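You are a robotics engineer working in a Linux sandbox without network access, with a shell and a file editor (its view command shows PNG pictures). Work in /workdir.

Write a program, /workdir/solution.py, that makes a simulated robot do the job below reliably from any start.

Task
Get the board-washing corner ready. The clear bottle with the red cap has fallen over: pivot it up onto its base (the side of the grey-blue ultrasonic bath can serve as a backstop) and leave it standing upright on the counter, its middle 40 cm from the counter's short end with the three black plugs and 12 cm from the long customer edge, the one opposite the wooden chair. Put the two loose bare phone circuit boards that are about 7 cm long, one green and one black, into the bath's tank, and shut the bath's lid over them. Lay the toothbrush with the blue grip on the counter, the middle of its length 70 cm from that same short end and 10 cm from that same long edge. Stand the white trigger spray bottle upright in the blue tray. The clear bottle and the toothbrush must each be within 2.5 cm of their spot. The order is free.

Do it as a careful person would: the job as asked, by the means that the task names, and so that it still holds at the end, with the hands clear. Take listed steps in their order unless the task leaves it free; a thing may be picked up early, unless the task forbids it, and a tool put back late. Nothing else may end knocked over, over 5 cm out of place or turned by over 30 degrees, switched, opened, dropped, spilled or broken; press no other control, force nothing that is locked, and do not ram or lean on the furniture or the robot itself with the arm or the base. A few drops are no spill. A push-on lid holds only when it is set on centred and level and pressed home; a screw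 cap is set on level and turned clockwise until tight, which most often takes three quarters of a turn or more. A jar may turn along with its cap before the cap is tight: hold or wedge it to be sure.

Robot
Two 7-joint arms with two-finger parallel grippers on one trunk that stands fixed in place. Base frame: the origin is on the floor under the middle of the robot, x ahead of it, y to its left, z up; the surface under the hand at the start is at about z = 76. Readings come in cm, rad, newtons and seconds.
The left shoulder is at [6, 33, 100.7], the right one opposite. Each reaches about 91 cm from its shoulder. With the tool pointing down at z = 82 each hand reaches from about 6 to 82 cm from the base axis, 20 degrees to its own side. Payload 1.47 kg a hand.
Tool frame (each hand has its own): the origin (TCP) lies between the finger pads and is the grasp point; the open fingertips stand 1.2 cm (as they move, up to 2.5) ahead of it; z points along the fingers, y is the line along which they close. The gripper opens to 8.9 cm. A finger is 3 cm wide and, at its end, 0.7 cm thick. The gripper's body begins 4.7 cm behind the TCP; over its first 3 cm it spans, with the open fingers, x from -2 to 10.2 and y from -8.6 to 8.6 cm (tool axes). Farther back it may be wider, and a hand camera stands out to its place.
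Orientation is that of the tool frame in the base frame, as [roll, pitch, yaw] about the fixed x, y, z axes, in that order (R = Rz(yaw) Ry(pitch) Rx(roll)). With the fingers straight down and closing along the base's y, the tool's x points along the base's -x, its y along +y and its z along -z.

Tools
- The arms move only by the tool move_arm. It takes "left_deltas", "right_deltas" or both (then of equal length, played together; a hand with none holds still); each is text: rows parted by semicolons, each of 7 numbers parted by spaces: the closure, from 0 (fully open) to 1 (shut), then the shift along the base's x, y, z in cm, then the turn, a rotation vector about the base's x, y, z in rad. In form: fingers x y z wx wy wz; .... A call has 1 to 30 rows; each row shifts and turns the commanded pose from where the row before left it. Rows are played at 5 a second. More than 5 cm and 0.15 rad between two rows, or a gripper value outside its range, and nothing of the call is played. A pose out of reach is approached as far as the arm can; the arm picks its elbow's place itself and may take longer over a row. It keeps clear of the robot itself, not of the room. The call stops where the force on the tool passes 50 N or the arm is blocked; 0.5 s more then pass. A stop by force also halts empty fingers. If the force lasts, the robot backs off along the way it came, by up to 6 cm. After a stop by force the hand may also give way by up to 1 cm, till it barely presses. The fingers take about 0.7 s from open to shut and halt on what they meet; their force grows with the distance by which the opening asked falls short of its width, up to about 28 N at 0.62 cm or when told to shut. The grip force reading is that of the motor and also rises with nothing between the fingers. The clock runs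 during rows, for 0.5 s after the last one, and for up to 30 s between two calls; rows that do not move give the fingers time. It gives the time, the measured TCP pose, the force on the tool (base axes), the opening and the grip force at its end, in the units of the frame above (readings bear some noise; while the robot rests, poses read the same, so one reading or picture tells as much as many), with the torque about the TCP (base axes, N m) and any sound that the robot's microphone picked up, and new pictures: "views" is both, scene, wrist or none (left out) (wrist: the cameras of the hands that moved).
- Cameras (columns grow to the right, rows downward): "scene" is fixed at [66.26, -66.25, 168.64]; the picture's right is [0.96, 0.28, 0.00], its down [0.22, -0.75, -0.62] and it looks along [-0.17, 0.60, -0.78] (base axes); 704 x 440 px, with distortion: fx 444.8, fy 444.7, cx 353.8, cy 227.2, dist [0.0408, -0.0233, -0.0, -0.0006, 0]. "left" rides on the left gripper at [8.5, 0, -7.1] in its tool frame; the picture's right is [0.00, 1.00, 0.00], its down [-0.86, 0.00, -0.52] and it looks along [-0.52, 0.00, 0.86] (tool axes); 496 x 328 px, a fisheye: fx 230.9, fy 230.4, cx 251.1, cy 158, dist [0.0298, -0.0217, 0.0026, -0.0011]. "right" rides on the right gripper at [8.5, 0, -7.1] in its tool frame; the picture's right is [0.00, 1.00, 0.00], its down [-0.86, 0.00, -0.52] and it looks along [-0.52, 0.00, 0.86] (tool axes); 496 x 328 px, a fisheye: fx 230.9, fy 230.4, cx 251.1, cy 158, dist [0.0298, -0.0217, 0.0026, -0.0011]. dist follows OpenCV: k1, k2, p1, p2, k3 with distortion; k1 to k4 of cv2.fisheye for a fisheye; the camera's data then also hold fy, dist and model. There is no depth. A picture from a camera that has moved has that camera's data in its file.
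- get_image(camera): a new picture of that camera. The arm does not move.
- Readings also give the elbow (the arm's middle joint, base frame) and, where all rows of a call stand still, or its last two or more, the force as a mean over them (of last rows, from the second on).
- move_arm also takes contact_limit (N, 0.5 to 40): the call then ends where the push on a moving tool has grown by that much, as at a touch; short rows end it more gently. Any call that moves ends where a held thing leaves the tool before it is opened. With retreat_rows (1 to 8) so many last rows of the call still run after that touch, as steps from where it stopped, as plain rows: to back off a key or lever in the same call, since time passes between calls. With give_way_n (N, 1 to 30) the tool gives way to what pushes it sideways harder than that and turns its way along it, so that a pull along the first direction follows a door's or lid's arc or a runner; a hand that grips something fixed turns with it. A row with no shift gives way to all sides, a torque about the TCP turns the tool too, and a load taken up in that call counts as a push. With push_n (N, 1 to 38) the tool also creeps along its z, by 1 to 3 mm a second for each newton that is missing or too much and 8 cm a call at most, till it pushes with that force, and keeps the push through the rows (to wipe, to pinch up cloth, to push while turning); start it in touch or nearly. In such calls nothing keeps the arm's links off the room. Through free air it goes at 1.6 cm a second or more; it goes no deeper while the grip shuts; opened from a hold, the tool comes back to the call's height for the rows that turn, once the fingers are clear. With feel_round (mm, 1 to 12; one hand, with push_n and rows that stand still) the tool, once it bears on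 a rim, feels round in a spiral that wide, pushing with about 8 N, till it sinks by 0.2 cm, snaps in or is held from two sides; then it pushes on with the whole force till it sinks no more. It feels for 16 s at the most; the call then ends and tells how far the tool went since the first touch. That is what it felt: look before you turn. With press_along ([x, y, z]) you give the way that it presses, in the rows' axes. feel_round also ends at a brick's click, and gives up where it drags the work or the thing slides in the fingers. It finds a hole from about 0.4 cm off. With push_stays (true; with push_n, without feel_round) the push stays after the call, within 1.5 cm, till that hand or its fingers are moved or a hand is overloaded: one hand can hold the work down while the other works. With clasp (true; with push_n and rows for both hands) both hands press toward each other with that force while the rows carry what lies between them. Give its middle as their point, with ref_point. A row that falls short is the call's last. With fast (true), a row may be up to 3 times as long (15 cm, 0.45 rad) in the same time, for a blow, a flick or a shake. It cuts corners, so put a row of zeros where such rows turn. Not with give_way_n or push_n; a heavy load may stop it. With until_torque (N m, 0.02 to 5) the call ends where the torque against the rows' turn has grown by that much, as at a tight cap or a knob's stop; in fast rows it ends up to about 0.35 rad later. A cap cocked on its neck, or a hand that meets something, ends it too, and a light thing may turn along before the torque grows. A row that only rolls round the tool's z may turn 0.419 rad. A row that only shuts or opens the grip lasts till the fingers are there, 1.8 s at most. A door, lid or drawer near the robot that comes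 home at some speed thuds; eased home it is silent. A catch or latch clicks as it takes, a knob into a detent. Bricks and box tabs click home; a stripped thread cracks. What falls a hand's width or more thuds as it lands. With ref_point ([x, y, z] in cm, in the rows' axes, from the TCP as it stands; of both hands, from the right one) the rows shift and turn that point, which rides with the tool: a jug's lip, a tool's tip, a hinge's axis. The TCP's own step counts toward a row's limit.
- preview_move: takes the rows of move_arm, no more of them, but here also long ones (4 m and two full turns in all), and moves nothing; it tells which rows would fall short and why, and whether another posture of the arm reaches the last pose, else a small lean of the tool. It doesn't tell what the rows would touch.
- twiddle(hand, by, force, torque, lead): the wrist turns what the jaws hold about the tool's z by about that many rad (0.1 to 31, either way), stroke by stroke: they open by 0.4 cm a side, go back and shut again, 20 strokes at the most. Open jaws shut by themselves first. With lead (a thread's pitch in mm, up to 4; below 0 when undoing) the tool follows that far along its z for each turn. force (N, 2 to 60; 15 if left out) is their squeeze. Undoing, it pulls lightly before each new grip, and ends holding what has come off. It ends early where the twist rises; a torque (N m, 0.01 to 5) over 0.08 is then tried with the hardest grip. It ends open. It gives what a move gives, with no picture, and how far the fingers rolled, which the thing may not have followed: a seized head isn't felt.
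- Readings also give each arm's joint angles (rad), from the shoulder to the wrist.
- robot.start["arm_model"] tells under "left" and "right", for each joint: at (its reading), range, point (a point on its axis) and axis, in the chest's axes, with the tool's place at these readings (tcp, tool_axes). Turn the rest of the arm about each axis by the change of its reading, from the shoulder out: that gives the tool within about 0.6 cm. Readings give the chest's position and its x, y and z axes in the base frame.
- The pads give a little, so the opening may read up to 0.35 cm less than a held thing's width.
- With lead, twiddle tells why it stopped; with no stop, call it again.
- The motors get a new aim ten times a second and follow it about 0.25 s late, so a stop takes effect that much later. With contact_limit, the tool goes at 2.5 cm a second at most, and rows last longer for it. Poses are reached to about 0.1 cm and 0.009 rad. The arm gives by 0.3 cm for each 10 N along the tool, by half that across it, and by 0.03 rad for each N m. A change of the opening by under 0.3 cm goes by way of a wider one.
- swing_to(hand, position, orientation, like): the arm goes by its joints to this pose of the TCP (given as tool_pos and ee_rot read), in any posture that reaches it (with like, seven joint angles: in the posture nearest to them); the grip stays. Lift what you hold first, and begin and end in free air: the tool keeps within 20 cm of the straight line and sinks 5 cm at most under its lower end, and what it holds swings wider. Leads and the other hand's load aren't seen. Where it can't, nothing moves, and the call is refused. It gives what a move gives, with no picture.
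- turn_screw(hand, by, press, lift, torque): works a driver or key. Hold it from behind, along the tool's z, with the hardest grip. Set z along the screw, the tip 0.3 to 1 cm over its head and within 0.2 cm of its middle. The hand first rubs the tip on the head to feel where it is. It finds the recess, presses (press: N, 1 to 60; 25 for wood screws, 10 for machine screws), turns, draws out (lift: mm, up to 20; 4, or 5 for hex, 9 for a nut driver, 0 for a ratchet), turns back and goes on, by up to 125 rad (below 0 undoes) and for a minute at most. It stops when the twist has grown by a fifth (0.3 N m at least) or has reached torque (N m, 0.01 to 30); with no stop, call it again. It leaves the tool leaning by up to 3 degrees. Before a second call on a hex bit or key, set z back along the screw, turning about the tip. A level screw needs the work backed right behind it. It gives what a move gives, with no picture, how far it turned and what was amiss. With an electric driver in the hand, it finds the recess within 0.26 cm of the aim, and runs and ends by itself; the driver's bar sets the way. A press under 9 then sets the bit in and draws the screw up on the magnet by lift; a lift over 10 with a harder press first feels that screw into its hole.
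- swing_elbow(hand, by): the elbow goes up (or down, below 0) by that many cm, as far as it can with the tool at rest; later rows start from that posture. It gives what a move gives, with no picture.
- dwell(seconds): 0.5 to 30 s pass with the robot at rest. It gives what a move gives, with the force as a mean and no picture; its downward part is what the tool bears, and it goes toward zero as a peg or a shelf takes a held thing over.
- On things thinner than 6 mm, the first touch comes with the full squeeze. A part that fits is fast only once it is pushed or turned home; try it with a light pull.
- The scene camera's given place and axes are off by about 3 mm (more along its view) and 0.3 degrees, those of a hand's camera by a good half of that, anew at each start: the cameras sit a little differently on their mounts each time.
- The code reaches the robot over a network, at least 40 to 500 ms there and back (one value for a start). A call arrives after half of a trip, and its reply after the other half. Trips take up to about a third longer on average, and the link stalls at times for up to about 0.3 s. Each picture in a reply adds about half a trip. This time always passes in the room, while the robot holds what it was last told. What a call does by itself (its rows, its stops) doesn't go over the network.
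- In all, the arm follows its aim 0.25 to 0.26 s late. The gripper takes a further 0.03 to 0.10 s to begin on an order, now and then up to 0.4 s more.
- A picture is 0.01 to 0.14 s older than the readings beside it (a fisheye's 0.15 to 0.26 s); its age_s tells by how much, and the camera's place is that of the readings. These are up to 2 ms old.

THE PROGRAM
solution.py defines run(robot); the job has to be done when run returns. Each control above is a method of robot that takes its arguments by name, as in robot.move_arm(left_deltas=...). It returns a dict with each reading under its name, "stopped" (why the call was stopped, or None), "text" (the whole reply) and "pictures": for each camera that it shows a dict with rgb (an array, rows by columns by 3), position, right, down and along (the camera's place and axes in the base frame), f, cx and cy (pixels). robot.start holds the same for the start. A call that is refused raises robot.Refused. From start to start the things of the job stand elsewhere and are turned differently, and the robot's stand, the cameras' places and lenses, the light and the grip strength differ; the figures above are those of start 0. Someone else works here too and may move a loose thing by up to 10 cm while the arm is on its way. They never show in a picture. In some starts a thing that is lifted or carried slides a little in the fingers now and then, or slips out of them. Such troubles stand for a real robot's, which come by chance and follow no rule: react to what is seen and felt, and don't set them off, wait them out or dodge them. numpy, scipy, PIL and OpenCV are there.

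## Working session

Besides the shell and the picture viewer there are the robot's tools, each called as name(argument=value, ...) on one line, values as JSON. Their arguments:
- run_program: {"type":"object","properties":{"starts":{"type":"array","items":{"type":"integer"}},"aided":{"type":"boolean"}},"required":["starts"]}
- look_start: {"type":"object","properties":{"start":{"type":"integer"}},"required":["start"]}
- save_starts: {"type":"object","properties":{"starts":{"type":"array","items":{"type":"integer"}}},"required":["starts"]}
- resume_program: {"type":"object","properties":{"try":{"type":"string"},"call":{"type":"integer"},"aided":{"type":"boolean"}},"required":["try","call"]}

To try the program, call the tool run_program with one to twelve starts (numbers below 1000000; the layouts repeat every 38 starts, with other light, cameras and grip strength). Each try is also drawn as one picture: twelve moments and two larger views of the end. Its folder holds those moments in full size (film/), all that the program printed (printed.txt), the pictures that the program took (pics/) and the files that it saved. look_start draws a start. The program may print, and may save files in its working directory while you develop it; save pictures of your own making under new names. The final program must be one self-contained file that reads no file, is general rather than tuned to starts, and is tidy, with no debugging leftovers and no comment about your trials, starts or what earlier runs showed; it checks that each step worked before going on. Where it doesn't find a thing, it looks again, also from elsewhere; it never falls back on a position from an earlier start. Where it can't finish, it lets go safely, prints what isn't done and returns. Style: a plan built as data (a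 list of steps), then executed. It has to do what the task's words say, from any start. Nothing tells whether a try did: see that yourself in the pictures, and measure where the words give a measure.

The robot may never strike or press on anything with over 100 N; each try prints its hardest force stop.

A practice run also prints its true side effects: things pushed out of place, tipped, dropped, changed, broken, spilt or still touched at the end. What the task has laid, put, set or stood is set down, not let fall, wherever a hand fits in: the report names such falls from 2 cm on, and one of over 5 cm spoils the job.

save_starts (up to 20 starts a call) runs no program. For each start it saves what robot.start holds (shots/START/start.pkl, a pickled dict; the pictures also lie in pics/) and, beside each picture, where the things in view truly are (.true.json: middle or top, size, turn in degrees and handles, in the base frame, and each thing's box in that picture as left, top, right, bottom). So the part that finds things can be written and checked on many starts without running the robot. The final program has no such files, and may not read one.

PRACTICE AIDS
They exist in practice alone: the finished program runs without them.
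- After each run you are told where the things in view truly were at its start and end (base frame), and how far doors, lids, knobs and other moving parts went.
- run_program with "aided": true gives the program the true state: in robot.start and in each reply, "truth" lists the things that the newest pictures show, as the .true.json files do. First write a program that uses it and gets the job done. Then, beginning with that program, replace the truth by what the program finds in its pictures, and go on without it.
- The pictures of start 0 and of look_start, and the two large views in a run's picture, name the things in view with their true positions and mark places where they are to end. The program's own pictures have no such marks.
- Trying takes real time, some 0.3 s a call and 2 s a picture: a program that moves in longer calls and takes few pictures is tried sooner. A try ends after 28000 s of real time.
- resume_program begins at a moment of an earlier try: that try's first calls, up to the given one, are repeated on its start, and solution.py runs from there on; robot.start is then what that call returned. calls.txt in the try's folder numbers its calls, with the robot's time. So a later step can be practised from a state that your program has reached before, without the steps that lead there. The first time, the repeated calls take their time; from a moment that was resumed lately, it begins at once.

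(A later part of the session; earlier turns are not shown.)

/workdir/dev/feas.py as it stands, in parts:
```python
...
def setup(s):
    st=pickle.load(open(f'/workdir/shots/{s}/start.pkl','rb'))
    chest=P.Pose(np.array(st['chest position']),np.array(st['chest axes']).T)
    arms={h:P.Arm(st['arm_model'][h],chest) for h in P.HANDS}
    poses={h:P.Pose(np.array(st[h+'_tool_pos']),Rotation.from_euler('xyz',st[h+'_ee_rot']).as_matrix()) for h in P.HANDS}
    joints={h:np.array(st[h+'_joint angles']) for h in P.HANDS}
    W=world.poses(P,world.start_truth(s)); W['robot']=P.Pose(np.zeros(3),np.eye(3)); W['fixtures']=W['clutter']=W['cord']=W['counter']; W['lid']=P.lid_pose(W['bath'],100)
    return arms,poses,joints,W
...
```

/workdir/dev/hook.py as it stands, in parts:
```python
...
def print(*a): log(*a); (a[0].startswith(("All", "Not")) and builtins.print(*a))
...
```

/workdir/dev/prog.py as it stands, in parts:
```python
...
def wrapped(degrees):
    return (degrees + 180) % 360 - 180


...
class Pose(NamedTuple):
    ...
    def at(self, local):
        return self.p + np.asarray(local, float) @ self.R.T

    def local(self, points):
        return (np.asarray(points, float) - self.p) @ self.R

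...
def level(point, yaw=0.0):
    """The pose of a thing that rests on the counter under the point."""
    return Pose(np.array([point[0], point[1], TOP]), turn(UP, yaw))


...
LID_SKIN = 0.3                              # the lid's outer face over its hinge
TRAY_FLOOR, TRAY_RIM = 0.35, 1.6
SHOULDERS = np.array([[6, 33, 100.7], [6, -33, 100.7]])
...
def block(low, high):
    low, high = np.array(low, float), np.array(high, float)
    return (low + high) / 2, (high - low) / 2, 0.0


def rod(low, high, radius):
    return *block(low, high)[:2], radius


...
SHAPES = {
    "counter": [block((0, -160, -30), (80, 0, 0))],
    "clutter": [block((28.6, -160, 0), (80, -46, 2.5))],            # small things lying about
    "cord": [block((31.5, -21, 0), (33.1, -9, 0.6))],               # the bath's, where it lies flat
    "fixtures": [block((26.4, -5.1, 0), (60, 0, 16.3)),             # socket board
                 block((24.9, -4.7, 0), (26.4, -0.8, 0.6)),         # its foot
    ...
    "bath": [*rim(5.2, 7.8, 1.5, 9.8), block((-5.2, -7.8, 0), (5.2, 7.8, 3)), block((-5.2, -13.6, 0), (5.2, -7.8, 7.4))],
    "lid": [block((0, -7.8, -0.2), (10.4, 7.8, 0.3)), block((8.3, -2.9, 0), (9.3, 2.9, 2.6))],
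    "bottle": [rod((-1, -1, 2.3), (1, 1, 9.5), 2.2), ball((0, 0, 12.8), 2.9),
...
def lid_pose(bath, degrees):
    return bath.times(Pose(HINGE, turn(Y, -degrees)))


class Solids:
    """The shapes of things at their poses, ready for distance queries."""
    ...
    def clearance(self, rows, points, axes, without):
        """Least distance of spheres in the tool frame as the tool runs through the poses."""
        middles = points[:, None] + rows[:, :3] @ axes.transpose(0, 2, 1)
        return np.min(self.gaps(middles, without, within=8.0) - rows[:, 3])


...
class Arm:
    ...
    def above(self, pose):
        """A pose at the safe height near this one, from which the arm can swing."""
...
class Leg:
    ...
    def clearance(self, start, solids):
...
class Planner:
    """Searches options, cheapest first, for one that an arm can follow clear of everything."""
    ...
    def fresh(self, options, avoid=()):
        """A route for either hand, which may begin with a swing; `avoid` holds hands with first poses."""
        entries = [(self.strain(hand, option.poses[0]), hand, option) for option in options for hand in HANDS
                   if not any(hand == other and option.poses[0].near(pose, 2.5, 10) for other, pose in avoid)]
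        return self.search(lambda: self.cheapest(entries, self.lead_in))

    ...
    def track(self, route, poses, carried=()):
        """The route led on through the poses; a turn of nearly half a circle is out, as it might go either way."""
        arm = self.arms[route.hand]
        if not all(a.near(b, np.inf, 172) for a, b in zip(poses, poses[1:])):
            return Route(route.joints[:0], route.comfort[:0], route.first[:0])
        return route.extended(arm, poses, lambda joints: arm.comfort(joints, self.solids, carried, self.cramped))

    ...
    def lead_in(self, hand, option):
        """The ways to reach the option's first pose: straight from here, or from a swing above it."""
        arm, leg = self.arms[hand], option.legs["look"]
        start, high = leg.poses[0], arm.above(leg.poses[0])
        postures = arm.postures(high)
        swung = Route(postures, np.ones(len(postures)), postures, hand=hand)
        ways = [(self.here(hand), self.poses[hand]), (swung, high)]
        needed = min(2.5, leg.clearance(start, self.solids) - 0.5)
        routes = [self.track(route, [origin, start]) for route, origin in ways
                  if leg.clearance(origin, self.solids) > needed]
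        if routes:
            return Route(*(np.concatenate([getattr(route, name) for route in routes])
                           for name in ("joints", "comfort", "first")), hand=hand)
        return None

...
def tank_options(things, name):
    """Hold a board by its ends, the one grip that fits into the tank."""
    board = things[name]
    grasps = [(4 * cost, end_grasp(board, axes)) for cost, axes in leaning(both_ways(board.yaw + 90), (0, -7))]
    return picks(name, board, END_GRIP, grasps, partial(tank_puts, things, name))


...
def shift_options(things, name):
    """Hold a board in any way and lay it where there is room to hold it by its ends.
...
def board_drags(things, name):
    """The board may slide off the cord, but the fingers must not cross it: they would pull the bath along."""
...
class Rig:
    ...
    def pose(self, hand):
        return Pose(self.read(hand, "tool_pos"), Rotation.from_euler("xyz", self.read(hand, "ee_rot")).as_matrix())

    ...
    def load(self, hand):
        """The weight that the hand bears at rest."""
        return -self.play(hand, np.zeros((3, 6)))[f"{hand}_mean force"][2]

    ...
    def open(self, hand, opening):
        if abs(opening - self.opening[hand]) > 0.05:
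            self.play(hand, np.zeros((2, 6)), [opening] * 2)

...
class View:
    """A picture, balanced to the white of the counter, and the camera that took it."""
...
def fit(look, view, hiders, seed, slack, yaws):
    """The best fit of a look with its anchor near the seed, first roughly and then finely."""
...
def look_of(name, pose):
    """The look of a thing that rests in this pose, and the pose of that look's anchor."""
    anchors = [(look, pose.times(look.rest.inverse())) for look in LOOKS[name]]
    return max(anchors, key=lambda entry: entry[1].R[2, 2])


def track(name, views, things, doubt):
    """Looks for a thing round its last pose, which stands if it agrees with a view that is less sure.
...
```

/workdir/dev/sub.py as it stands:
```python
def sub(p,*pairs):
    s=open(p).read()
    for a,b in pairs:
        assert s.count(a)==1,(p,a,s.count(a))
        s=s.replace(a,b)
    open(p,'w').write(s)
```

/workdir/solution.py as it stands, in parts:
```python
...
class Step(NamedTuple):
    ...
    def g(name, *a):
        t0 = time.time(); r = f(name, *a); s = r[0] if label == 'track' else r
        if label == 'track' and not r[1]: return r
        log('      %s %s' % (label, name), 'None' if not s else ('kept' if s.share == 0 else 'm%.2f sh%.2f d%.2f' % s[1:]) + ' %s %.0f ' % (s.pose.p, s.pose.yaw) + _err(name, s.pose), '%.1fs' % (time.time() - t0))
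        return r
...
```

```bash
cd /workdir; cat dev/feas.py dev/tankfeas.py dev/world.py dev/build.py dev/sub.py; grep -n "wrapped" -r dev/*.py src | grep -v "prog.py\|solution_"
```

```text
import sys,time,pickle; sys.path.insert(0,'/workdir/dev')
import numpy as np, prog as P, world
from scipy.spatial.transform import Rotation
def setup(s):
    st=pickle.load(open(f'/workdir/shots/{s}/start.pkl','rb'))
    chest=P.Pose(np.array(st['chest position']),np.array(st['chest axes']).T)
    arms={h:P.Arm(st['arm_model'][h],chest) for h in P.HANDS}
    poses={h:P.Pose(np.array(st[h+'_tool_pos']),Rotation.from_euler('xyz',st[h+'_ee_rot']).as_matrix()) for h in P.HANDS}
    joints={h:np.array(st[h+'_joint angles']) for h in P.HANDS}
    W=world.poses(P,world.start_truth(s)); W['robot']=P.Pose(np.zeros(3),np.eye(3)); W['fixtures']=W['clutter']=W['cord']=W['counter']; W['lid']=P.lid_pose(W['bath'],100)
    return arms,poses,joints,W
def tag(r,t0):
    if r is None: return '--(%.0f)'%(time.time()-t0)
    g=r.legs.get('reach',r.legs['look']).poses[-1]
    return '%s%02d c%.1f(%.0f)'%(r.hand[0].upper(),np.degrees(np.arccos(-g.R[2,2].clip(-1,1))),r.comfort.max(),time.time()-t0)
def seq(arms,poses,joints,W):
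    out=[]
    def plan(label,opts):
        t0=time.time(); pl=P.Planner(arms,poses,joints,P.Solids(W)); r=pl.fresh(opts); out.append(label+':'+tag(r,t0)+('!' if r and pl.cramped else '')); return r
    def moved(n,r,leg='lower'):
        W[n]=r.legs[leg].poses[-1].times(r.legs['reach'].poses[-1].inverse().times(W[n]))
    left=[b for b in P.BOARDS if b in W]
    for b in list(left):
        r=plan(b[0],P.tank_options(W,b))
        if r: moved(b,r); left.remove(b)
    r=plan('pv',P.pivot_options(W))
    if r:
        moved('bottle',r,'pivot'); W['bottle']=P.level(W['bottle'].p)
        if left:
            r=plan('as',P.aside_options(W,left))
            if r: moved('bottle',r)
    for b in left*2:
        if W[b].p[2]>78: continue
        r=plan(b[0],P.tank_options(W,b))
        if not r:
            r=plan('sh',P.shift_options(W,b))
            if r: moved(b,r); r=plan(b[0],P.tank_options(W,b))
        if r: moved(b,r)
    if any(W[b].p[2]<78 for b in left): out.append('BOARDFAIL')
    r=plan('sp',P.spot_options(W))
    if r: moved('bottle',r)
    r=plan('lid',P.lid_options(W)); W['lid']=P.lid_pose(W['bath'],0)
    if 'brush' in W:
        r=plan('br',P.brush_options(W))
        if r: moved('brush',r)
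    if 'sprayer' in W and 'tray' in W: r=plan('spr',P.sprayer_options(W)); out.append('n%d%s%s'%(len(r.legs['carry'].poses),'!HEAD' if r.legs['reach'].poses[-1].p[2]>100.5 else '','' if len(r.legs['carry'].poses)>1 and not r.legs['carry'].poses[-1].near(r.legs['carry'].poses[-2],9,30) else '!LONG%s'%np.round(W['tray'].local(r.legs['carry'].poses[-3].p)[:2]) if len(r.legs['carry'].poses)>1 else '!DIRECT') if r else '')
    return ' '.join(out)
def one(s):
    a=setup(s); W=a[3]
    return f"{s} {W['counter'].p[:2]} "+seq(*a)
if __name__=='__main__':
    from multiprocessing import Pool
    for l in Pool(2).imap(one,[int(x) for x in sys.argv[1:]] or range(38)):
        if len(sys.argv)>1 or 'FAIL' in l or '!' in l or any(k+':--' in l for k in ('br','pv','as','sh','sp','lid','spr')): print(l,flush=True)
import sys,time; sys.path.insert(0,'/workdir/dev')
import numpy as np, prog as P, feas
def one(s):
    arms,poses,joints,W0=feas.setup(s); out=[]
    W=dict(W0); W['bottle']=P.level(W['counter'].at((5,-44,0)))
    for b in P.BOARDS:
        if b not in W: continue
        t0=time.time(); pl=P.Planner(arms,poses,joints,P.Solids(W)); r=pl.fresh(P.tank_options(W,b))
        c=W['counter'].local(W[b].p)
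        if not r: out.append('%s(%.0f,%.0f,%.0f) -- %.0fs'%(b[0],c[0],c[1],P.wrapped(W[b].yaw-W['counter'].yaw),time.time()-t0)); continue
        L=r.legs; held=L['reach'].held; bp=W['bath'].inverse().times(L['carry'].poses[-1].times(held)); e=W['bath'].inverse().times(L['lower'].poses[-1].times(held))
        out.append('%s(%.0f,%.0f) %s n%d h%.1f x%.1f tilt%.0f gap%.2f%s %.0fs'%(b[0],c[0],c[1],r.hand[0],len(L['carry'].poses),bp.p[2],bp.p[0],np.degrees(np.arccos(abs(e.R[2,2]).clip(0,1))),L['carry'].clearance(L['lift'].poses[-1],pl.solids),'!' if pl.cramped else '',time.time()-t0))
    return '%d %s '%(s,W['bath'].p[:2].round())+' | '.join(out)
if __name__=='__main__':
    from multiprocessing import Pool
    for l in Pool(2).imap(one,[int(x) for x in sys.argv[1:]] or range(38)): print(l,flush=True)
"""truth -> poses"""
import json,pickle,numpy as np
NAMES={'corroded green phone board':'green board','corroded black phone board':'black board','board brush':'brush','alcohol spray':'sprayer','blue parts tray':'tray','bath fluid bottle':'bottle'}
def keyed(things):
    return {t['name']+('_top' if 'top' in t else ''):t for t in things}
def start_truth(s):
    T={}
    for c in ('scene','left','right'):
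        T.update(keyed(json.load(open(f'/workdir/shots/{s}/pics/000_{c}.true.json'))['things']))
    return T
def poses(P,T):
    W={}
    if 'customer side_top' in T:
        t=T['customer side_top']; yaw=P.wrapped(t['yaw']-90)
        if abs(yaw)>90: yaw=P.wrapped(yaw+180)
        W['counter']=P.level(P.level(t['top'],yaw).at((-12.5,80,0)),yaw)
    if 'ultrasonic tank_top' in T:
        t=T['ultrasonic tank_top']; yaw=P.wrapped(t['yaw']-90)
        if abs(yaw)>90: yaw=P.wrapped(yaw+180)
        W['bath']=P.level(t['top'],yaw)
    elif 'counter' in W: W['bath']=P.level(W['counter'].at((33.5,-32,0)),W['counter'].yaw)
    for k,n in NAMES.items():
        if k not in T: continue
        t=T[k]; c=np.array(t['centre'],float); pose=P.level(c,t['yaw'])
        if n=='sprayer':
            pose=P.level(pose.at((.45,0,0)),t['yaw'])
            if t['tilt']>15: continue
        if 'board' in n:
            if c[2]>78: pose=pose.raised(c[2]-76.15)
            if t['tilt']>90: pose=P.Pose(pose.p,pose.R@P.turn(P.X,180))
        if n=='bottle':
            if t['tilt']<20: pose=P.level(T['lid']['centre'] if 'lid' in T and T['lid']['centre'][2]>90 else c,0)
            elif 'lid' in T:
                cap=np.array(T['lid']['centre'],float); a=P.unit(cap-c); R=P.turn(P.UP,P.heading(a))@P.turn(P.Y,90-np.degrees(np.arcsin(a[2])))
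                pose=P.Pose(cap-a*P.CAP_HEIGHT,R)
            else: continue
        W[n]=pose
    return W
import sys,glob
mode=sys.argv[1] if len(sys.argv)>1 else ''
src=''.join(open(f).read() for f in sorted(glob.glob('/workdir/src/*.py'))).rstrip()+'\n'
open('/workdir/dev/prog.py','w').write(src)
if mode=='lib': sys.exit()
if mode: src+=f'\n\nMODE={mode!r}\n'+open('/workdir/dev/hook.py').read()
open('/workdir/solution.py','w').write(src)
print(len(src.split('\n')),'lines')
def sub(p,*pairs):
    s=open(p).read()
    for a,b in pairs:
        assert s.count(a)==1,(p,a,s.count(a))
        s=s.replace(a,b)
    open(p,'w').write(s)
dev/cordfeas.py:13:    return f'{k} {np.round(c[:2],1)} {P.wrapped(b.yaw-C.yaw):.0f} '+' '.join(out)
dev/endgrasp.py:30:                    if b2 is not None: res+=' moved %s %.0f'%(b.local(b2.p),P.wrapped(b2.yaw-b.yaw)); break
dev/hook.py:44:        d = pose.at((0, 0, 19)) - true.at((0, 0, 19)); y = 0 if pose.R[2, 2] > .9 else wrapped(heading(pose.R[:, 2]) - heading(true.R[:, 2]))
dev/hook.py:48:        d = pose.p - true.p; y = wrapped(pose.yaw - true.yaw)
dev/tankfeas.py:10:        if not r: out.append('%s(%.0f,%.0f,%.0f) -- %.0fs'%(b[0],c[0],c[1],P.wrapped(W[b].yaw-W['counter'].yaw),time.time()-t0)); continue
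dev/veval.py:16:        return np.linalg.norm(d),0. if got.R[2,2]>.9 else P.wrapped(P.heading(got.R[:,2])-P.heading(true.R[:,2])),d
dev/veval.py:17:    y=P.wrapped(got.yaw-true.yaw)
dev/world.py:14:        t=T['customer side_top']; yaw=P.wrapped(t['yaw']-90)
dev/world.py:15:        if abs(yaw)>90: yaw=P.wrapped(yaw+180)
dev/world.py:18:        t=T['ultrasonic tank_top']; yaw=P.wrapped(t['yaw']-90)
dev/world.py:19:        if abs(yaw)>90: yaw=P.wrapped(yaw+180)
src/10_geometry.py:43:def wrapped(degrees):
```

```bash
cd /workdir; cat dev/hook.py; cat dev/rep.sh dev/brief.sh
```

```text
import sys, pickle, time, os
sys.path.insert(0, '/workdir/dev')
import world, types
np.set_printoptions(precision=2, suppress=True, linewidth=200)
_P = types.SimpleNamespace(**globals())
_S = dict(truth={}, fresh={}, n=0, calls=0, t0=time.time())
_call = Rig.call
import builtins
_LOG = open('log.txt', 'w', buffering=1)
def log(*a): builtins.print(*a, file=_LOG)
def print(*a): log(*a); (a[0].startswith(("All", "Not")) and builtins.print(*a))
def _take(reply):
    if reply.get('pictures'):
        T = world.keyed(reply.get('truth') or [])
        _S['fresh'] = T; _S['truth'].update(T)
        pickle.dump(dict(pictures=reply['pictures'], truth=T, all=dict(_S['truth']), readings={k: v for k, v in reply.items() if k not in ('pictures', 'text', 'truth')}, things={k: tuple(v) for k, v in _S['job'].things.items()} if 'job' in _S else {}, doubts=dict(_S['job'].doubts) if 'job' in _S else {}, tag=_S.get('tag')), open('look%02d.pkl' % _S['n'], 'wb'))
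        log('      [look %d]' % _S['n']); _S['n'] += 1
def call(self, control, **a):
    r = _call(self, control, **a); _S['calls'] += 1
    h = a.get('hand') or ('left' if 'left_deltas' in a else 'right')
    L = {**self.readings, **r}
    if control == 'preview_move':
        log('    #%d preview' % _S['calls'], r['text'][:200]); return r
    log('    #%d %s %s t%.0f' % (_S['calls'], control[:2], h[0], L['time_s']), L[h + '_tool_pos'], 'F', r.get(h + '_mean force', L[h + '_wrist_force']), 'q', np.round(L[h + '_joint angles'], 1), 'w', L[h + '_grip_width'], 'lim', a.get('contact_limit', ''), 'TOUCH' if 'as was asked' in (r['stopped'] or '') else r['stopped'] or '', [l[:160] for l in r['text'].split('\n') if not l.startswith(('left_', 'right_', 'time', 'chest', 'stopped in', 'truth', '{', '[', 'left joints', 'right joints', 'picture'))] or '')
    _take(r); return r
Rig.call = call
_init = Job.__init__
def init(self, robot):
    _init(self, robot); _take(robot.start); _S['job'] = self
Job.__init__ = init
_attempt = attempt
def attempt(what, action):
    log('==', what, '(real %.0f s)' % (time.time() - _S['t0'])); _S['tag'] = what
    return _attempt(what, action)
def _true(name):
    F = dict(_S['truth'])
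    F.pop('lid', None)
    if 'lid' in _S['fresh']: F['lid'] = _S['fresh']['lid']
    return world.poses(_P, F).get(name), any(world.NAMES.get(k) == name for k in _S['fresh'])
def _err(name, pose):
    true, fresh = _true(name)
    if true is None: return ''
    if name == 'bottle':
        d = pose.at((0, 0, 19)) - true.at((0, 0, 19)); y = 0 if pose.R[2, 2] > .9 else wrapped(heading(pose.R[:, 2]) - heading(true.R[:, 2]))
    elif name == 'counter':
        return 'err spots %s %s' % tuple(true.local(pose.at(s))[:2] - s[:2] for s in (BOTTLE_SPOT, BRUSH_SPOT))
    else:
        d = pose.p - true.p; y = wrapped(pose.yaw - true.yaw)
        if name == 'tray': y = (y + 90) % 180 - 90
        if pose.R[2, 2] * true.R[2, 2] < 0: y = 999
    bad = (np.linalg.norm(d[:2]) > 1.5 or abs(y) > 12) and fresh
    return 'err %s %.0f%s%s' % (d, y, '' if fresh else ' stale', ' BAD' if bad else '')
def _wrap(f, label):
    def g(name, *a):
        t0 = time.time(); r = f(name, *a); s = r[0] if label == 'track' else r
        if label == 'track' and not r[1]: return r
        log('      %s %s' % (label, name), 'None' if not s else ('kept' if s.share == 0 else 'm%.2f sh%.2f d%.2f' % s[1:]) + ' %s %.0f ' % (s.pose.p, s.pose.yaw) + _err(name, s.pose), '%.1fs' % (time.time() - t0))
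        return r
    return g
track, detect = _wrap(track, 'track'), _wrap(detect, 'detect')
_uit = shows_in_tank
def shows_in_tank(*a):
    r = _uit(*a); log('      tank', r); return r
_fc = find_counter
def find_counter(views):
    s = _fc(views); log('      counter', s and ('m%.2f sh%.2f d%.2f ' % s[1:] + _err('counter', s.pose))); return s

if 'only' in MODE: PLAN[:] = PLAN[-2:]
if 'front' in MODE: PLAN[:] = PLAN[:-2]
if MODE.startswith('slip'):
    _bring, _play = Job.bring, Rig.play
    _I = dict(done=set(), armed=None, rng=None)
    def bring(self, name, route, grip, trail):
        if _I['rng'] is None:
            _I['rng'] = np.random.default_rng(int(abs(self.things['sprayer' if 'sprayer' in self.things else 'bath'].p[:2] @ (977, 131))))
        key = name + str('tank' if route.legs['lift'].poses[0].p[2] > 85 and name in BOARDS else '')
        if key not in _I['done'] and (MODE == 'slip' or any(w in name for w in MODE.split('-')[1:])):
            _I['done'].add(key)
            way = np.array([trail[-1].p] + [p.p for leg in ('lift', 'carry') for p in route.legs[leg].poses])
            total = np.linalg.norm(np.diff(way, axis=0), axis=1).sum(); first = np.linalg.norm(way[1] - way[0])
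            _I['armed'] = [0.7 * first + _I['rng'].random() * (total - 0.7 * first), grip]
            if 'late' in MODE:
                ps = [trail[-1]] + [p for leg in ('lift', 'carry') for p in route.legs[leg].poses]
                total = sum(max(np.linalg.norm(a.offset(b)[0]), 4 * np.linalg.norm(a.offset(b)[1])) for a, b in zip(ps, ps[1:]))
                _I['armed'][0] = total - _I['rng'].uniform(1, 18)
            if 'near' in MODE and key.endswith('tank'): _I['armed'][0] = total - _I['rng'].uniform(2, 16)
            log('  INJECT', name, 'at %.1f of %.1f (lift %.1f)' % (_I['armed'][0], total, first))
        try: return _bring(self, name, route, grip, trail)
        finally: _I['armed'] = None
    def play(self, hand, steps, openings=None, **options):
        if _I['armed'] and not openings:
            left, grip = _I['armed']; run = np.cumsum(np.maximum(np.linalg.norm(np.array(steps)[:, :3], axis=1), 4 * ('late' in MODE) * np.linalg.norm(np.array(steps)[:, 3:], axis=1)))
            if run[-1] < left: _I['armed'][0] -= run[-1]
            else:
                _I['armed'] = None; k = max(0, int(np.searchsorted(run, left)) - (0 if grip.weight else 2)); shut = self.opening[hand]
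                steps = np.vstack([steps, np.zeros((3, 6))])[:min(30, k + 4)]
                wide = self.read(hand, 'grip_width') + 0.45
                r = _play(self, hand, steps, [shut] * k + [wide] * (len(steps) - k), **options)
                _play(self, hand, np.zeros((3, 6)), [shut] * 3)
                if not r['stopped']: r['stopped'] = 'injected: as was asked' if grip.weight else 'injected: the held thing left the tool'
                return r
        return _play(self, hand, steps, openings, **options)
    Job.bring, Rig.play = bring, play
if MODE.startswith('cord'):
    _bring2 = Job.bring
    _D = dict(done=set(), rng=None)
    def bring(self, name, route, grip, trail):
        if name in BOARDS and not _D['done'] and route.legs['lift'].poses[0].p[2] > 85:
            _D['done'].add(name); rig, hand = self.rig, route.hand
            rng = _D['rng'] = _D['rng'] or np.random.default_rng(int(abs(self.things[name].p[:2] @ (977, 131))))
            up = route.legs['lift'].poses[0]; c = (rng.uniform(35.5, 41) if 'far' in MODE else rng.uniform(29, 32.5), rng.uniform(-17, -13), 0); at = self.things['counter'].at(c)
            log('  INJECT', name, 'over', np.round(c, 1))
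            goal = Pose(np.array([*at[:2], up.p[2]]), turn(UP, rng.uniform(-30, 30)) @ up.R)
            self.carry(name, hand, grip, [up, up.raised(12), goal.raised(12), goal.raised(-2)])
            shut = rig.opening[hand]; rig.open(hand, 7.8); rig.open(hand, shut)
            raise Trouble('injected drop')
        return _bring2(self, name, route, grip, trail)
    Job.bring = bring
if MODE.startswith('falls'):
    PLAN[:] = [PLAN[0]._replace(asked=True)]; TRIES = 6; ROUNDS = 1; Job.inspect = Job.withdraw = lambda self: None
    _F = {211: [7, 7], 218: [10.5, 10.5, 10.5], 226: [13, 13]}[int(os.getcwd().split('start')[-1])]
    _bring3 = Job.bring
    def bring(self, name, route, grip, trail):
        if _F:
            rig, hand, h = self.rig, route.hand, _F.pop(0)
            log('  INJECT', name, 'from', h)
            self.carry(name, hand, grip, [rig.pose(hand).raised(h)])
            shut = rig.opening[hand]; rig.open(hand, 7.8); rig.open(hand, shut)
            raise Trouble('injected drop')
        return _bring3(self, name, route, grip, trail)
    Job.bring = bring
if 'boards' in MODE: PLAN[:] = PLAN[:6]; ROUNDS = 1; Job.inspect = Job.withdraw = lambda self: None
if MODE.startswith('stack'):
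    _bring4 = Job.bring
    _K = dict(done=False)
    def bring(self, name, route, grip, trail):
        other = [b for b in BOARDS if b != name][0]
        if name in BOARDS and not _K['done'] and route.legs['lift'].poses[0].p[2] > 85 and self.knows(other) and not self.in_tank(other):
            _K['done'] = True; rig, hand = self.rig, route.hand
            rng = np.random.default_rng(int(abs(self.things[name].p[:2] @ (977, 131))))
            up = route.legs['lift'].poses[0]; off = turn(UP, rng.uniform(0, 360)) @ X * rng.uniform(0.5, 3.5)
            at = self.things[other].p + off + (up.p - self.things[name].p) * [1, 1, 0]
            log('  INJECT', name, 'on', other, np.round(off, 1))
            goal = Pose(np.array([*at[:2], up.p[2]]), up.R)
            self.carry(name, hand, grip, [up, goal, goal.raised(-5)])
            shut = rig.opening[hand]; rig.open(hand, 7.8); rig.open(hand, shut)
            raise Trouble('injected drop')
        return _bring4(self, name, route, grip, trail)
    Job.bring = bring
#!/bin/bash
# usage: rep.sh RUN  -> brief of each start's log
for d in /workdir/runs/$1_start*; do n=${d##*start}; echo "--- $n (layout $((n%38))) looks $(grep -c '\[look' $d/log.txt)"; grep -v '^    #\|^      \[look\|^== \|^      track\|^      detect\|^      counter\|^      tank' $d/log.txt | sed 's/; the commanded.*//; s/stopped in row [0-9]* (.* hand)//' | cut -c1-150; grep ' BAD' $d/log.txt | sort | uniq -c | sort -rn | head -4| cut -c1-130; done
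#!/bin/bash
# brief.sh RUN PATTERN : non-kept vision lines and events with look numbers
grep "look\|$2" /workdir/runs/$1/log.txt | grep -v 'kept\|^    #' | awk '/\[look/{l=$2; next} {print l, $0}' | sed 's/  */ /g; s/; the commanded.*//; s/stopped in row [0-9]* (.* hand)//; s/(real.*//' | cut -c1-${3:-120}
```

```bash
cd /workdir; export OMP_NUM_THREADS=1 OPENBLAS_NUM_THREADS=1
python3 - <<'E'
import sys; sys.path.insert(0,'dev')
from sub import sub
sub('src/10_geometry.py',('''def wrapped(degrees):
    return (degrees + 180) % 360 - 180


''',''))
sub('dev/build.py',("open('/workdir/dev/prog.py','w').write(src)","W='\\n\\ndef wrapped(degrees):\\n    return (degrees + 180) % 360 - 180\\n'\nopen('/workdir/dev/prog.py','w').write(src+W)"),
 ("if mode: src+=f'","if mode: src+=W+f'"))
sub('src/20_shapes.py',('''"lid": [block((0, -7.8, -0.2), (10.4, 7.8, 0.3)), block((8.3, -2.9, 0), (9.3, 2.9, 2.6))],''',
 '''"lid": [rod((0, -7.8, -0.2), (10.4, 7.8, 0.3), LID_MARGIN), rod((8.3, -2.9, 0), (9.3, 2.9, 2.6), LID_MARGIN)],'''),
 ('''TRAY_FLOOR, TRAY''','''LID_MARGIN = 0.6                            # a push on the open lid easily tips the bath
TRAY_FLOOR, TRAY'''))
sub('src/30_planning.py',('needed = min(2.5, leg.clearance(start, self.solids) - 0.5)','needed = np.clip(leg.clearance(start, self.solids) - 0.5, 0.6, 2.5)'))
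E
python3 dev/build.py lib
cat > dev/lidgap.py <<'E'
import sys,time; sys.path.insert(0,'/workdir/dev')
import numpy as np, prog as P, feas
M=float(sys.argv[1]); P.SHAPES['lid']=[(a,b,M) for a,b,_ in P.SHAPES['lid']]
def gaps(r,W,arms):
    S=P.Solids({'lid':W['lid']}); st=arms[r.hand].above(r.poses[0]); o=[]
    for k,leg in r.legs.items(): o.append(leg.clearance(st,S)+M); st=leg.poses[-1]
    return ' '.join('%.1f'%g for g in o)
def one(s):
    arms,poses,joints,W0=feas.setup(s); out=[]
    W=dict(W0); W['bottle']=P.level(W['counter'].at((5,-44,0)))
    for b in P.BOARDS:
        if b not in W: continue
        pl=P.Planner(arms,poses,joints,P.Solids(W)); r=pl.fresh(P.tank_options(W,b)); k='T'
        if not r: r=pl.fresh(P.shift_options(W,b)); k='S'
        out.append(b[0]+' '+(k+r.hand[0]+'!'*pl.cramped+' '+gaps(r,W,arms) if r else '--'))
    return '%d '%s+' | '.join(out)
if __name__=='__main__':
    from multiprocessing import Pool
    for l in Pool(2).imap(one,[int(x) for x in sys.argv[2:]] or range(38)): print(l,flush=True)
E
time python3 dev/lidgap.py 0 > /tmp/g0; python3 dev/lidgap.py 0.6 > /tmp/g6; paste -d'\n' /tmp/g0 /tmp/g6 | uniq -c | sed 's/^ *//'
```

```text
1 0 g Tl 3.6 3.6 3.6 0.9 1.4 1.6
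1 0 g Tl 4.2 4.2 4.2 0.9 1.4 1.6
1 1 g Tl 3.6 3.6 3.6 0.9 0.9 1.0 | b Tl 3.6 3.6 3.6 0.9 0.9 1.0
1 1 g Tl 4.2 4.2 4.2 0.9 1.4 1.5 | b Tl 4.2 4.2 4.2 0.9 1.4 1.5
1 2 g Tl 3.6 3.6 3.6 0.9 1.4 1.6 | b Tl 3.6 3.6 3.6 0.9 1.4 1.6
1 2 g Tl 4.2 4.2 4.2 0.9 1.4 1.6 | b Tl 3.9 4.0 3.9 0.9 1.4 1.6
1 3 g Tl 3.6 3.6 3.6 0.9 1.4 1.6 | b Tl! 3.6 3.6 3.6 0.9 1.4 1.6
1 3 g Tl 4.2 4.2 4.2 0.9 1.4 1.6 | b Tl! 4.2 4.2 4.2 0.9 1.4 1.6
1 4 g Tl 3.6 3.6 3.6 0.9 0.9 1.0 | b Tl 3.6 3.6 3.6 0.9 0.9 1.0
1 4 g Tl 4.2 4.2 4.2 0.9 1.4 1.5 | b Tl 4.2 4.2 4.2 0.9 1.4 1.5
1 5 g Tl 3.6 3.6 3.6 0.9 1.4 1.6 | b Tl 1.6 2.1 2.0 0.9 1.4 1.6
1 5 g Tl 4.2 4.2 4.2 0.9 1.4 1.6 | b Tl 2.4 2.7 1.8 1.0 1.6 1.7
1 6 g Sr 3.6 3.6 3.4 3.6 3.6 3.6 | b Tl 3.6 3.6 3.6 0.9 1.4 1.6
1 6 g Sr 4.2 3.6 3.4 4.2 4.2 4.2 | b Tl 4.2 4.2 4.2 0.9 1.4 1.6
1 7 g Tl 2.1 1.9 1.0 1.0 0.7 0.8 | b Tl 3.6 3.6 3.6 0.9 0.9 1.0
1 7 g Tl 2.1 1.9 1.0 1.0 1.1 1.2 | b Tl 4.2 4.2 4.2 0.9 1.4 1.5
1 8 g Tl! 3.6 3.6 3.6 0.9 1.4 1.6 | b Tl 3.6 3.6 3.6 0.9 1.4 1.6
1 8 g Tl! 4.2 4.2 4.2 0.9 1.4 1.6 | b Tl 4.2 4.2 4.2 0.9 1.4 1.6
1 9 g Sl 3.1 3.6 3.4 3.6 3.6 3.6 | b Tl 3.6 3.6 3.6 0.9 1.4 1.6
1 9 g Sl 3.1 3.9 3.4 3.6 4.2 4.2 | b Tl 4.2 4.2 4.2 0.9 1.4 1.6
1 10 g Sl 3.6 3.1 2.9 3.6 3.6 3.6 | b Tl 3.6 3.6 3.6 0.7 0.6 0.7
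1 10 g Sl 4.2 3.1 2.9 4.2 4.2 4.2 | b Sl 4.2 4.2 4.2 4.2 4.2 4.2
1 11 g Sl 3.0 2.0 1.9 2.4 3.6 3.6 | b Tl! 3.6 3.6 3.6 0.9 1.4 1.6
1 11 g Sl 3.0 2.0 1.9 2.4 4.2 4.2 | b Tl! 4.2 4.2 4.2 0.9 1.4 1.6
1 12 g Tl 3.6 3.6 3.6 0.9 0.9 1.0 | b Sl 2.0 1.4 1.2 1.9 3.6 3.6
1 12 g Tl 4.2 4.2 4.2 0.9 1.4 1.5 | b Sl 4.2 4.0 3.8 4.2 4.2 4.2
1 13 g Tl 3.6 3.6 3.6 0.9 1.4 1.6 | b Sl 1.7 1.6 1.8 2.6 3.6 3.6
1 13 g Tl 4.2 4.2 4.2 0.9 1.4 1.6 | b Sl 4.0 3.8 3.8 4.2 4.2 4.2
1 14 g Sl! 3.6 0.4 0.4 0.8 3.6 3.6 | b Tl 3.6 3.6 3.6 0.9 1.4 1.6
1 14 g -- | b Tl 4.2 4.2 4.2 0.9 1.4 1.6
1 15 g Tl 3.6 3.6 3.6 0.9 1.4 1.6 | b Tl 3.6 3.6 3.6 0.9 1.4 1.6
1 15 g Tl 4.2 4.2 4.2 0.9 1.4 1.6 | b Tl 4.2 4.2 4.2 0.9 1.4 1.6
1 16 g Tl 3.6 3.6 3.6 0.9 0.9 1.0 | b Tl 3.6 3.6 3.6 0.9 0.9 1.0
1 16 g Tl 4.2 4.2 4.2 0.9 1.4 1.5 | b Tl 4.2 4.2 4.2 0.9 1.4 1.5
1 17 g Tl 3.6 3.6 3.6 0.9 1.4 1.6 | b Tl 3.6 3.6 3.6 0.9 1.4 1.6
1 17 g Tl 4.2 4.2 4.2 0.9 1.4 1.6 | b Tl 4.2 4.2 4.2 0.9 1.4 1.6
1 18 g Tl 3.6 3.6 3.6 0.9 0.9 1.0 | b Sl 3.6 3.6 3.6 3.6 3.6 3.6
1 18 g Tl 4.2 4.2 4.2 0.9 1.4 1.5 | b Sl 4.2 4.2 4.2 4.2 4.2 4.2
1 19 g Tl 3.6 3.6 3.6 0.9 0.9 1.0 | b Tl 3.6 3.6 3.6 0.9 0.9 1.0
1 19 g Tl 4.2 4.2 4.2 0.9 1.4 1.5 | b Tl 4.2 4.2 4.2 0.9 1.4 1.5
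1 20 g Sl 2.7 2.9 3.5 3.6 3.6 3.6 | b Tl 2.8 3.4 3.2 0.9 0.9 1.0
1 20 g Sl 2.7 2.9 3.5 4.0 4.2 4.2 | b Tl 2.8 3.4 3.2 0.9 1.4 1.5
1 21 g Tl 2.1 2.0 2.2 0.9 0.9 1.0 | b Tl 3.6 3.6 3.6 0.9 0.9 1.0
1 21 g Tl 2.1 2.0 2.2 0.9 1.4 1.5 | b Tl 4.2 4.2 4.2 0.9 1.4 1.5
1 22 g Tl 3.6 3.6 3.6 0.9 0.9 1.0 | b Sl 2.6 2.3 2.1 2.6 3.6 3.6
1 22 g Tl 4.2 4.2 4.2 0.9 1.4 1.5 | b Sl 2.6 2.3 2.1 2.6 4.2 4.2
1 23 g Tl 3.6 3.6 3.6 0.9 1.4 1.6 | b Tl 2.2 2.2 1.1 0.9 0.7 0.8
1 23 g Tl 4.2 4.2 4.2 0.9 1.4 1.6 | b Tl 2.2 2.2 1.1 0.9 1.1 1.2
1 24 g Tl 3.6 3.6 3.6 0.9 1.4 1.6 | b Tl 3.6 3.6 3.6 0.9 1.4 1.6
1 24 g Tl 4.2 4.2 4.2 0.9 1.4 1.6 | b Tl 4.2 4.2 4.2 0.9 1.4 1.6
1 25 g Tl 3.6 3.6 3.6 0.9 0.9 1.0 | b Sl 2.3 1.5 2.2 2.5 3.6 3.6
1 25 g Tl 4.2 4.2 4.2 0.9 1.4 1.5 | b Sl 2.3 1.5 2.2 2.5 4.2 4.2
1 26 g Tl 3.6 3.6 3.6 1.0 1.6 1.9 | b Tl 2.0 2.2 2.1 0.9 1.4 1.6
1 26 g Tl 4.2 4.2 4.2 1.0 1.6 1.9 | b Tl 4.2 4.2 4.2 0.9 1.4 1.6
1 27 g Tl 3.6 3.6 3.6 0.9 0.9 1.0 | b Sl 2.8 3.1 2.6 2.8 3.6 3.6
1 27 g Tl 4.2 4.2 4.2 0.9 1.4 1.5 | b Sl 4.0 1.9 1.1 2.3 4.2 4.2
1 28 g Tl 3.6 3.6 3.6 0.9 1.4 1.6 | b Tl 1.7 1.7 1.7 0.9 1.4 1.6
1 28 g Tl 4.2 4.2 4.2 0.9 1.4 1.6 | b Tl 1.7 1.7 1.7 0.9 1.4 1.6
1 29 g Tl! 3.6 3.6 3.6 0.9 0.9 1.0 | b Sl 3.6 3.6 3.6 3.6 3.6 3.6
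1 29 g Tl! 4.2 4.2 4.2 0.9 1.4 1.5 | b Sl 4.0 4.2 4.2 4.2 4.2 4.2
1 30 g Sl 3.5 2.3 2.3 3.0 3.6 3.6 | b Tl 3.6 3.6 3.6 0.9 0.9 1.0
1 30 g Sl 3.5 2.3 2.3 3.0 4.2 4.2 | b Tl 4.0 4.2 4.2 0.9 1.4 1.5
1 31 g Tl 2.0 2.1 2.0 0.9 0.9 1.0 | b Sl 1.5 1.8 1.7 2.6 3.6 3.6
1 31 g Tl 2.0 2.1 2.0 0.9 1.4 1.5 | b Sl 1.9 2.4 3.1 3.4 4.2 4.2
1 32 g Tr 3.6 3.6 3.6 0.9 1.4 1.6 | b Tr 3.6 3.6 3.6 0.9 1.4 1.6
1 32 g Tr 4.2 4.2 4.2 0.9 1.4 1.6 | b Tr 4.2 4.2 4.2 0.9 1.4 1.6
1 33 g Tl 3.6 3.6 3.6 1.0 1.1 1.2 | b Tl 3.6 3.6 3.6 0.9 0.9 1.0
1 33 g Tl 4.2 4.2 4.2 0.8 1.2 1.3 | b Tl 4.2 4.2 4.2 0.9 1.4 1.5
1 34 g Tl 3.6 3.6 3.6 0.9 1.4 1.6 | b Tl 3.6 3.6 3.6 0.9 1.4 1.6
1 34 g Tl 4.2 4.2 4.2 0.9 1.4 1.6 | b Tl 4.2 4.2 4.2 0.9 1.4 1.6
1 35 g Sl 2.6 2.8 3.6 3.6 3.6 3.6 | b Tl 3.6 3.6 3.6 0.9 0.9 1.0
1 35 g Sl 2.6 2.8 3.6 3.8 4.2 4.2 | b Tl 4.2 4.2 4.2 0.9 1.4 1.5
1 36 g Tl 3.6 3.6 3.6 0.9 0.9 1.0 | b Tl 3.6 3.6 3.6 0.9 0.9 1.0
1 36 g Tl 4.2 4.2 4.2 0.9 1.4 1.5 | b Tl 4.2 4.2 4.2 0.9 1.4 1.5
1 37 g Tl 3.6 3.6 3.6 0.9 0.9 1.0 | b Tl 3.6 3.6 3.6 0.9 0.9 1.0
1 37 g Tl 4.2 4.2 4.2 0.9 1.4 1.5 | b Tl 4.2 4.2 4.2 0.9 1.4 1.5
real	0m21.500s
user	0m40.009s
sys	0m0.279s
```

```bash
cd /workdir; export OMP_NUM_THREADS=1 OPENBLAS_NUM_THREADS=1
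python3 - <<'E'
import sys; sys.path.insert(0,'dev')
from sub import sub
sub('src/20_shapes.py',('''"lid": [rod((0, -7.8, -0.2), (10.4, 7.8, 0.3), LID_MARGIN), rod((8.3, -2.9, 0), (9.3, 2.9, 2.6), LID_MARGIN)],''',
 '''"lid": [rod((0, -7.8, 0.3), (10.4, 7.8, 0.3), LID_MARGIN), rod((8.3, -2.9, 0.3), (9.3, 2.9, 2.6), LID_MARGIN)],'''),
 ('''LID_MARGIN = 0.6                            # a push on the open lid easily tips the bath''',
  '''LID_MARGIN = 0.55                           # kept round the lid's outside, as a push there easily tips the bath'''))
E
python3 dev/build.py lib
cat > dev/lidgap.py <<'E'
import sys,time; sys.path.insert(0,'/workdir/dev')
import numpy as np, prog as P, feas
P.SHAPES['real']=[P.block((0, -7.8, -0.2), (10.4, 7.8, 0.3)), P.block((8.3, -2.9, 0), (9.3, 2.9, 2.6))]
if sys.argv[1]=='0': P.SHAPES['lid']=P.SHAPES['real']
def gaps(r,W,arms):
    S=P.Solids({'real':W['lid']}); st=arms[r.hand].above(r.poses[0]); o=[]
    for k,leg in r.legs.items(): o.append(leg.clearance(st,S)); st=leg.poses[-1]
    x=W['bath'].local(r.legs['lower'].poses[-1].at(r.legs['reach'].held.p))[0]
    return ' '.join('%.1f'%g for g in o)+(' x%.1f'%x if abs(x)<2 else '')
def one(s):
    arms,poses,joints,W0=feas.setup(s); out=[]
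    W=dict(W0); W['bottle']=P.level(W['counter'].at((5,-44,0)))
    for b in P.BOARDS:
        if b not in W: continue
        pl=P.Planner(arms,poses,joints,P.Solids(W)); r=pl.fresh(P.tank_options(W,b)); k='T'
        if not r: r=pl.fresh(P.shift_options(W,b)); k='S'
        if not r: r=pl.fresh(P.board_drags(W,b)); k='D'
        out.append('%d '%s+b[0]+' '+(k+r.hand[0]+'!'*pl.cramped+' '+(gaps(r,W,arms) if k!='D' else '') if r else '--'))
    return '\n'.join(out)
if __name__=='__main__':
    from multiprocessing import Pool
    for l in Pool(2).imap(one,[int(x) for x in sys.argv[2:]] or range(38)): print(l,flush=True)
E
python3 dev/lidgap.py 0 > /tmp/g0; python3 dev/lidgap.py 1 > /tmp/g6; diff /tmp/g0 /tmp/g6 | grep '^[<>]'; awk '{print $NF}' /tmp/g0 | grep x | sort | uniq -c; cat runs/046_start432/printed.txt | head
```

```text
< 13 b Sl 1.7 1.6 1.8 2.6 3.6 3.6
< 14 g Sl! 3.6 0.4 0.4 0.8 3.6 3.6
> 13 b Sl 3.6 3.6 3.6 3.6 3.6 3.6
> 14 g Dl 
< 23 b Tl 2.2 2.2 1.1 0.9 0.7 0.8 x0.6
> 23 b Tl 2.2 2.2 1.1 0.8 1.1 1.2 x0.6
< 27 b Sl 2.8 3.1 2.6 2.8 3.6 3.6
> 27 b Sl 3.6 1.9 1.1 2.3 3.6 3.6
< 31 b Sl 1.5 1.8 1.7 2.6 3.6 3.6
> 31 b Sl 1.9 2.4 3.1 3.4 3.6 3.6
     58 x0.6
      1 x1.0
put the green board into the tank if it lies free: the green board is not in sight yet
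put the black board into the tank if it lies free: the black board slipped from the fingers
put the black board into the tank if it lies free: the black board has fallen into the tank
All steps are done.
```

```bash
cd /workdir; cat runs/046_start431/printed.txt; ls runs/046_start431 runs/046_start431/pics | head -80; tail -5 runs/046_start431/calls.txt | cut -c1-200; grep -v '^    #' runs/047_start431/log.txt | tail -30 | cut -c1-160
```

```text
put the black board into the tank if it lies free: the black board slipped from the fingers
put the black board into the tank if it lies free: the black board has fallen into the tank
All steps are done.
runs/046_start431:
calls.txt
film
film.png
pics
printed.txt
solution.py

runs/046_start431/pics:
000_left.json
000_left.png
000_right.json
000_right.png
000_scene.json
000_scene.png
005_left.json
005_left.png
005_scene.json
005_scene.png
009_right.json
009_right.png
009_scene.json
009_scene.png
012_right.json
012_right.png
012_scene.json
012_scene.png
017_left.json
017_left.png
017_scene.json
017_scene.png
030_left.json
030_left.png
030_scene.json
030_scene.png
036_left.json
036_left.png
036_scene.json
036_scene.png
041_left.json
041_left.png
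041_scene.json
041_scene.png
055_left.json
055_left.png
055_scene.json
055_scene.png
066_left.json
066_left.png
066_scene.json
066_scene.png
068_left.json
068_left.png
068_scene.json
068_scene.png
071_left.json
071_left.png
071_scene.json
071_scene.png
073_left.json
073_left.png
073_scene.json
073_scene.png
075_left.json
075_left.png
075_scene.json
075_scene.png
077_left.json
077_left.png
077_scene.json
077_scene.png
081_right.json
081_right.png
081_scene.json
081_scene.png
083_right.json
083_right.png
083_scene.json
083_scene.png
085_right.json
186 542.4 s move_arm
187 546.9 s move_arm
188 550.6 s move_arm
189 551.7 s move_arm
190 556.9 s swing_to
      track bottle kept [63.05 19.39 79.2 ] 179  0.0s
      track tray kept [ 56.45 -15.4   76.  ] 87 err [0.15 0.3  0.  ] -0 stale 0.0s
      detect sprayer m0.17 sh1.00 d0.64 [ 55.92 -60.52  76.  ] -85 err [0.4  0.03 0.  ] 3 1.7s
      track brush kept [ 72.69 -14.64  76.  ] 82 err [0.19 0.36 0.  ] -0 0.1s
      track green board kept [41.6  31.32 76.  ] -77 err [ 0.3  -0.08  0.  ] -2 0.0s
      track black board kept [56.08 27.16 76.  ] 20 err [ 0.28 -0.14  0.  ] -2 0.0s
== put the green board into the tank if it lies free (real 94 s)
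      [look 4]
      track bath kept [68.7 20.3 76. ] 1 err [0.2 0.3 0. ] 1 stale 0.0s
      track bottle m0.15 sh1.00 d0.55 [62.95 19.7  79.2 ] 179 err [0.3 0.  0.1] -1 0.3s
      track tray kept [ 56.45 -15.4   76.  ] 87 err [0.15 0.3  0.  ] -0 stale 0.0s
      track brush kept [ 72.69 -14.64  76.  ] 82 err [0.19 0.36 0.  ] -0 0.0s
      track green board m0.29 sh1.00 d0.47 [41.52 31.4  76.  ] -76 err [0.22 0.   0.  ] -1 0.7s
      track black board kept [56.08 27.16 76.  ] 20 err [ 0.28 -0.14  0.  ] -2 0.0s
      [look 5]
      track bath m0.10 sh0.68 d0.55 [69.  19.9 76. ] 0 err [ 0.5 -0.1  0. ] 0 stale 0.4s
      track bottle kept [62.95 19.7  79.2 ] 179  0.0s
      track tray kept [ 56.45 -15.4   76.  ] 87 err [0.15 0.3  0.  ] -0 stale 0.0s
      track black board kept [56.08 27.16 76.  ] 20 err [ 0.28 -0.14  0.  ] -2 0.0s
      [look 6]
      track bath m0.13 sh1.00 d0.52 [68.9 19.9 76. ] 1 err [ 0.4 -0.1  0. ] 1 stale 0.7s
      track bottle kept [62.95 19.7  79.2 ] 179  0.0s
      track tray kept [ 56.45 -15.4   76.  ] 87 err [0.15 0.3  0.  ] -0 stale 0.0s
      track brush kept [ 72.69 -14.64  76.  ] 82 err [0.19 0.36 0.  ] -0 0.1s
      track black board kept [56.08 27.16 76.  ] 20 err [ 0.28 -0.14  0.  ] -2 0.0s
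== put the black board into the tank if it lies free (real 158 s)
put the black board into the tank if it lies free: the left arm stopped in row 10 (left hand): the force on the tool passed its limit at 50 N (the readings are 
== inspect the work (real 170 s)
== draw the arms back (real 170 s)
All steps are done.
```

```bash
cd /workdir; grep -n "^MODE\|^PLAN\[" runs/047_start431/solution.py; tail -3 runs/047_start431/solution.py | cut -c1-200
cat > /tmp/b431.py <<'E'
import sys,json,glob; sys.path.insert(0,'/workdir/dev')
from prog import *
from PIL import Image
np.set_printoptions(precision=2,suppress=True)
def view(f):
    d=json.load(open(f[:-4]+'.json')); d['rgb']=np.array(Image.open(f).convert('RGB')); return View(d,np.array([[0,0,-100,1.]]))
bath=level((68.9,19.9),1); T={'counter':level((35.1,52),0),'bath':bath,'lid':lid_pose(bath,100)}
for f in sorted(glob.glob('/workdir/runs/046_start431/pics/*_left.png'))[3:]:
    v=[view(f)]; s,w=track('bath',v,T,0.52); 
    usual,anchor=look_of('bath',bath); g=fit(usual,v[0],[],anchor.p,.6,[anchor.yaw])
    print(f[-12:],v[0].origin,w,s and (s.pose.p,round(s.margin,2),round(s.share,2),round(s.doubt,2)),'glimpse',g and (round(g.margin,2),round(g.share,2),round(g.doubt,2)))
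E
python3 /tmp/b431.py
```

```text
1907:MODE='dev-boards'
2057:PLAN[:] = PLAN[:2]; TRIES = 1
        return _bring4(self, name, route, grip, trail)
    Job.bring = bring
PLAN[:] = PLAN[:2]; TRIES = 1
030_left.png [78.65 20.45 96.83] True None glimpse (np.float32(-0.08), np.float32(1.0), np.float64(0.44))
036_left.png [ 78.43  20.28 108.22] True (array([68.9, 19.9, 76. ]), np.float32(0.13), np.float32(1.0), np.float64(0.52)) glimpse (np.float32(0.13), np.float32(1.0), np.float64(0.52))
041_left.png [53.04 35.75 92.28] False None glimpse None
055_left.png [77.41 20.07 96.61] True None glimpse (np.float32(-0.44), np.float32(1.0), np.float64(0.41))
066_left.png [ 59.11  19.75 124.6 ] True None glimpse (np.float32(-0.43), np.float32(1.0), np.float64(0.7))
068_left.png [ 64.91  17.36 124.52] True None glimpse (np.float32(-0.42), np.float32(1.0), np.float64(0.67))
071_left.png [ 55.23  35.49 124.45] True None glimpse (np.float32(-0.41), np.float32(1.0), np.float64(0.8))
073_left.png [ 49.55  31.46 124.  ] True None glimpse (np.float32(-0.32), np.float32(0.91), np.float64(0.89))
075_left.png [ 43.36  19.42 123.67] True None glimpse (np.float32(-0.55), np.float32(0.39), np.float64(1.9))
077_left.png [ 44.98   1.44 123.62] True None glimpse (np.float32(-0.48), np.float32(0.48), np.float64(1.75))
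091_left.png [ 77.57  19.84 109.99] True None glimpse (np.float32(-0.36), np.float32(1.0), np.float64(0.52))
096_left.png [33.21 20.08 91.59] False None glimpse None
098_left.png [31.5  19.51 93.36] False None glimpse None
130_left.png [ 49.37  29.83 111.45] True None glimpse (np.float32(-0.56), np.float32(1.0), np.float64(0.74))
132_left.png [ 58.57  23.33 111.58] False None glimpse (np.float32(-0.65), np.float32(0.0), np.float64(372528.15))
142_left.png [ 55.75  11.45 103.48] False None glimpse (np.float32(-0.65), np.float32(0.0), np.float64(374652.28))
147_left.png [ 55.73  11.65 108.42] False None glimpse (np.float32(-0.65), np.float32(0.0), np.float64(396812.83))
150_left.png [ 77.47  19.97 110.23] True None glimpse (np.float32(-0.37), np.float32(1.0), np.float64(0.52))
158_left.png [ 73.56  19.71 106.35] True None glimpse (np.float32(-0.41), np.float32(1.0), np.float64(0.46))
```

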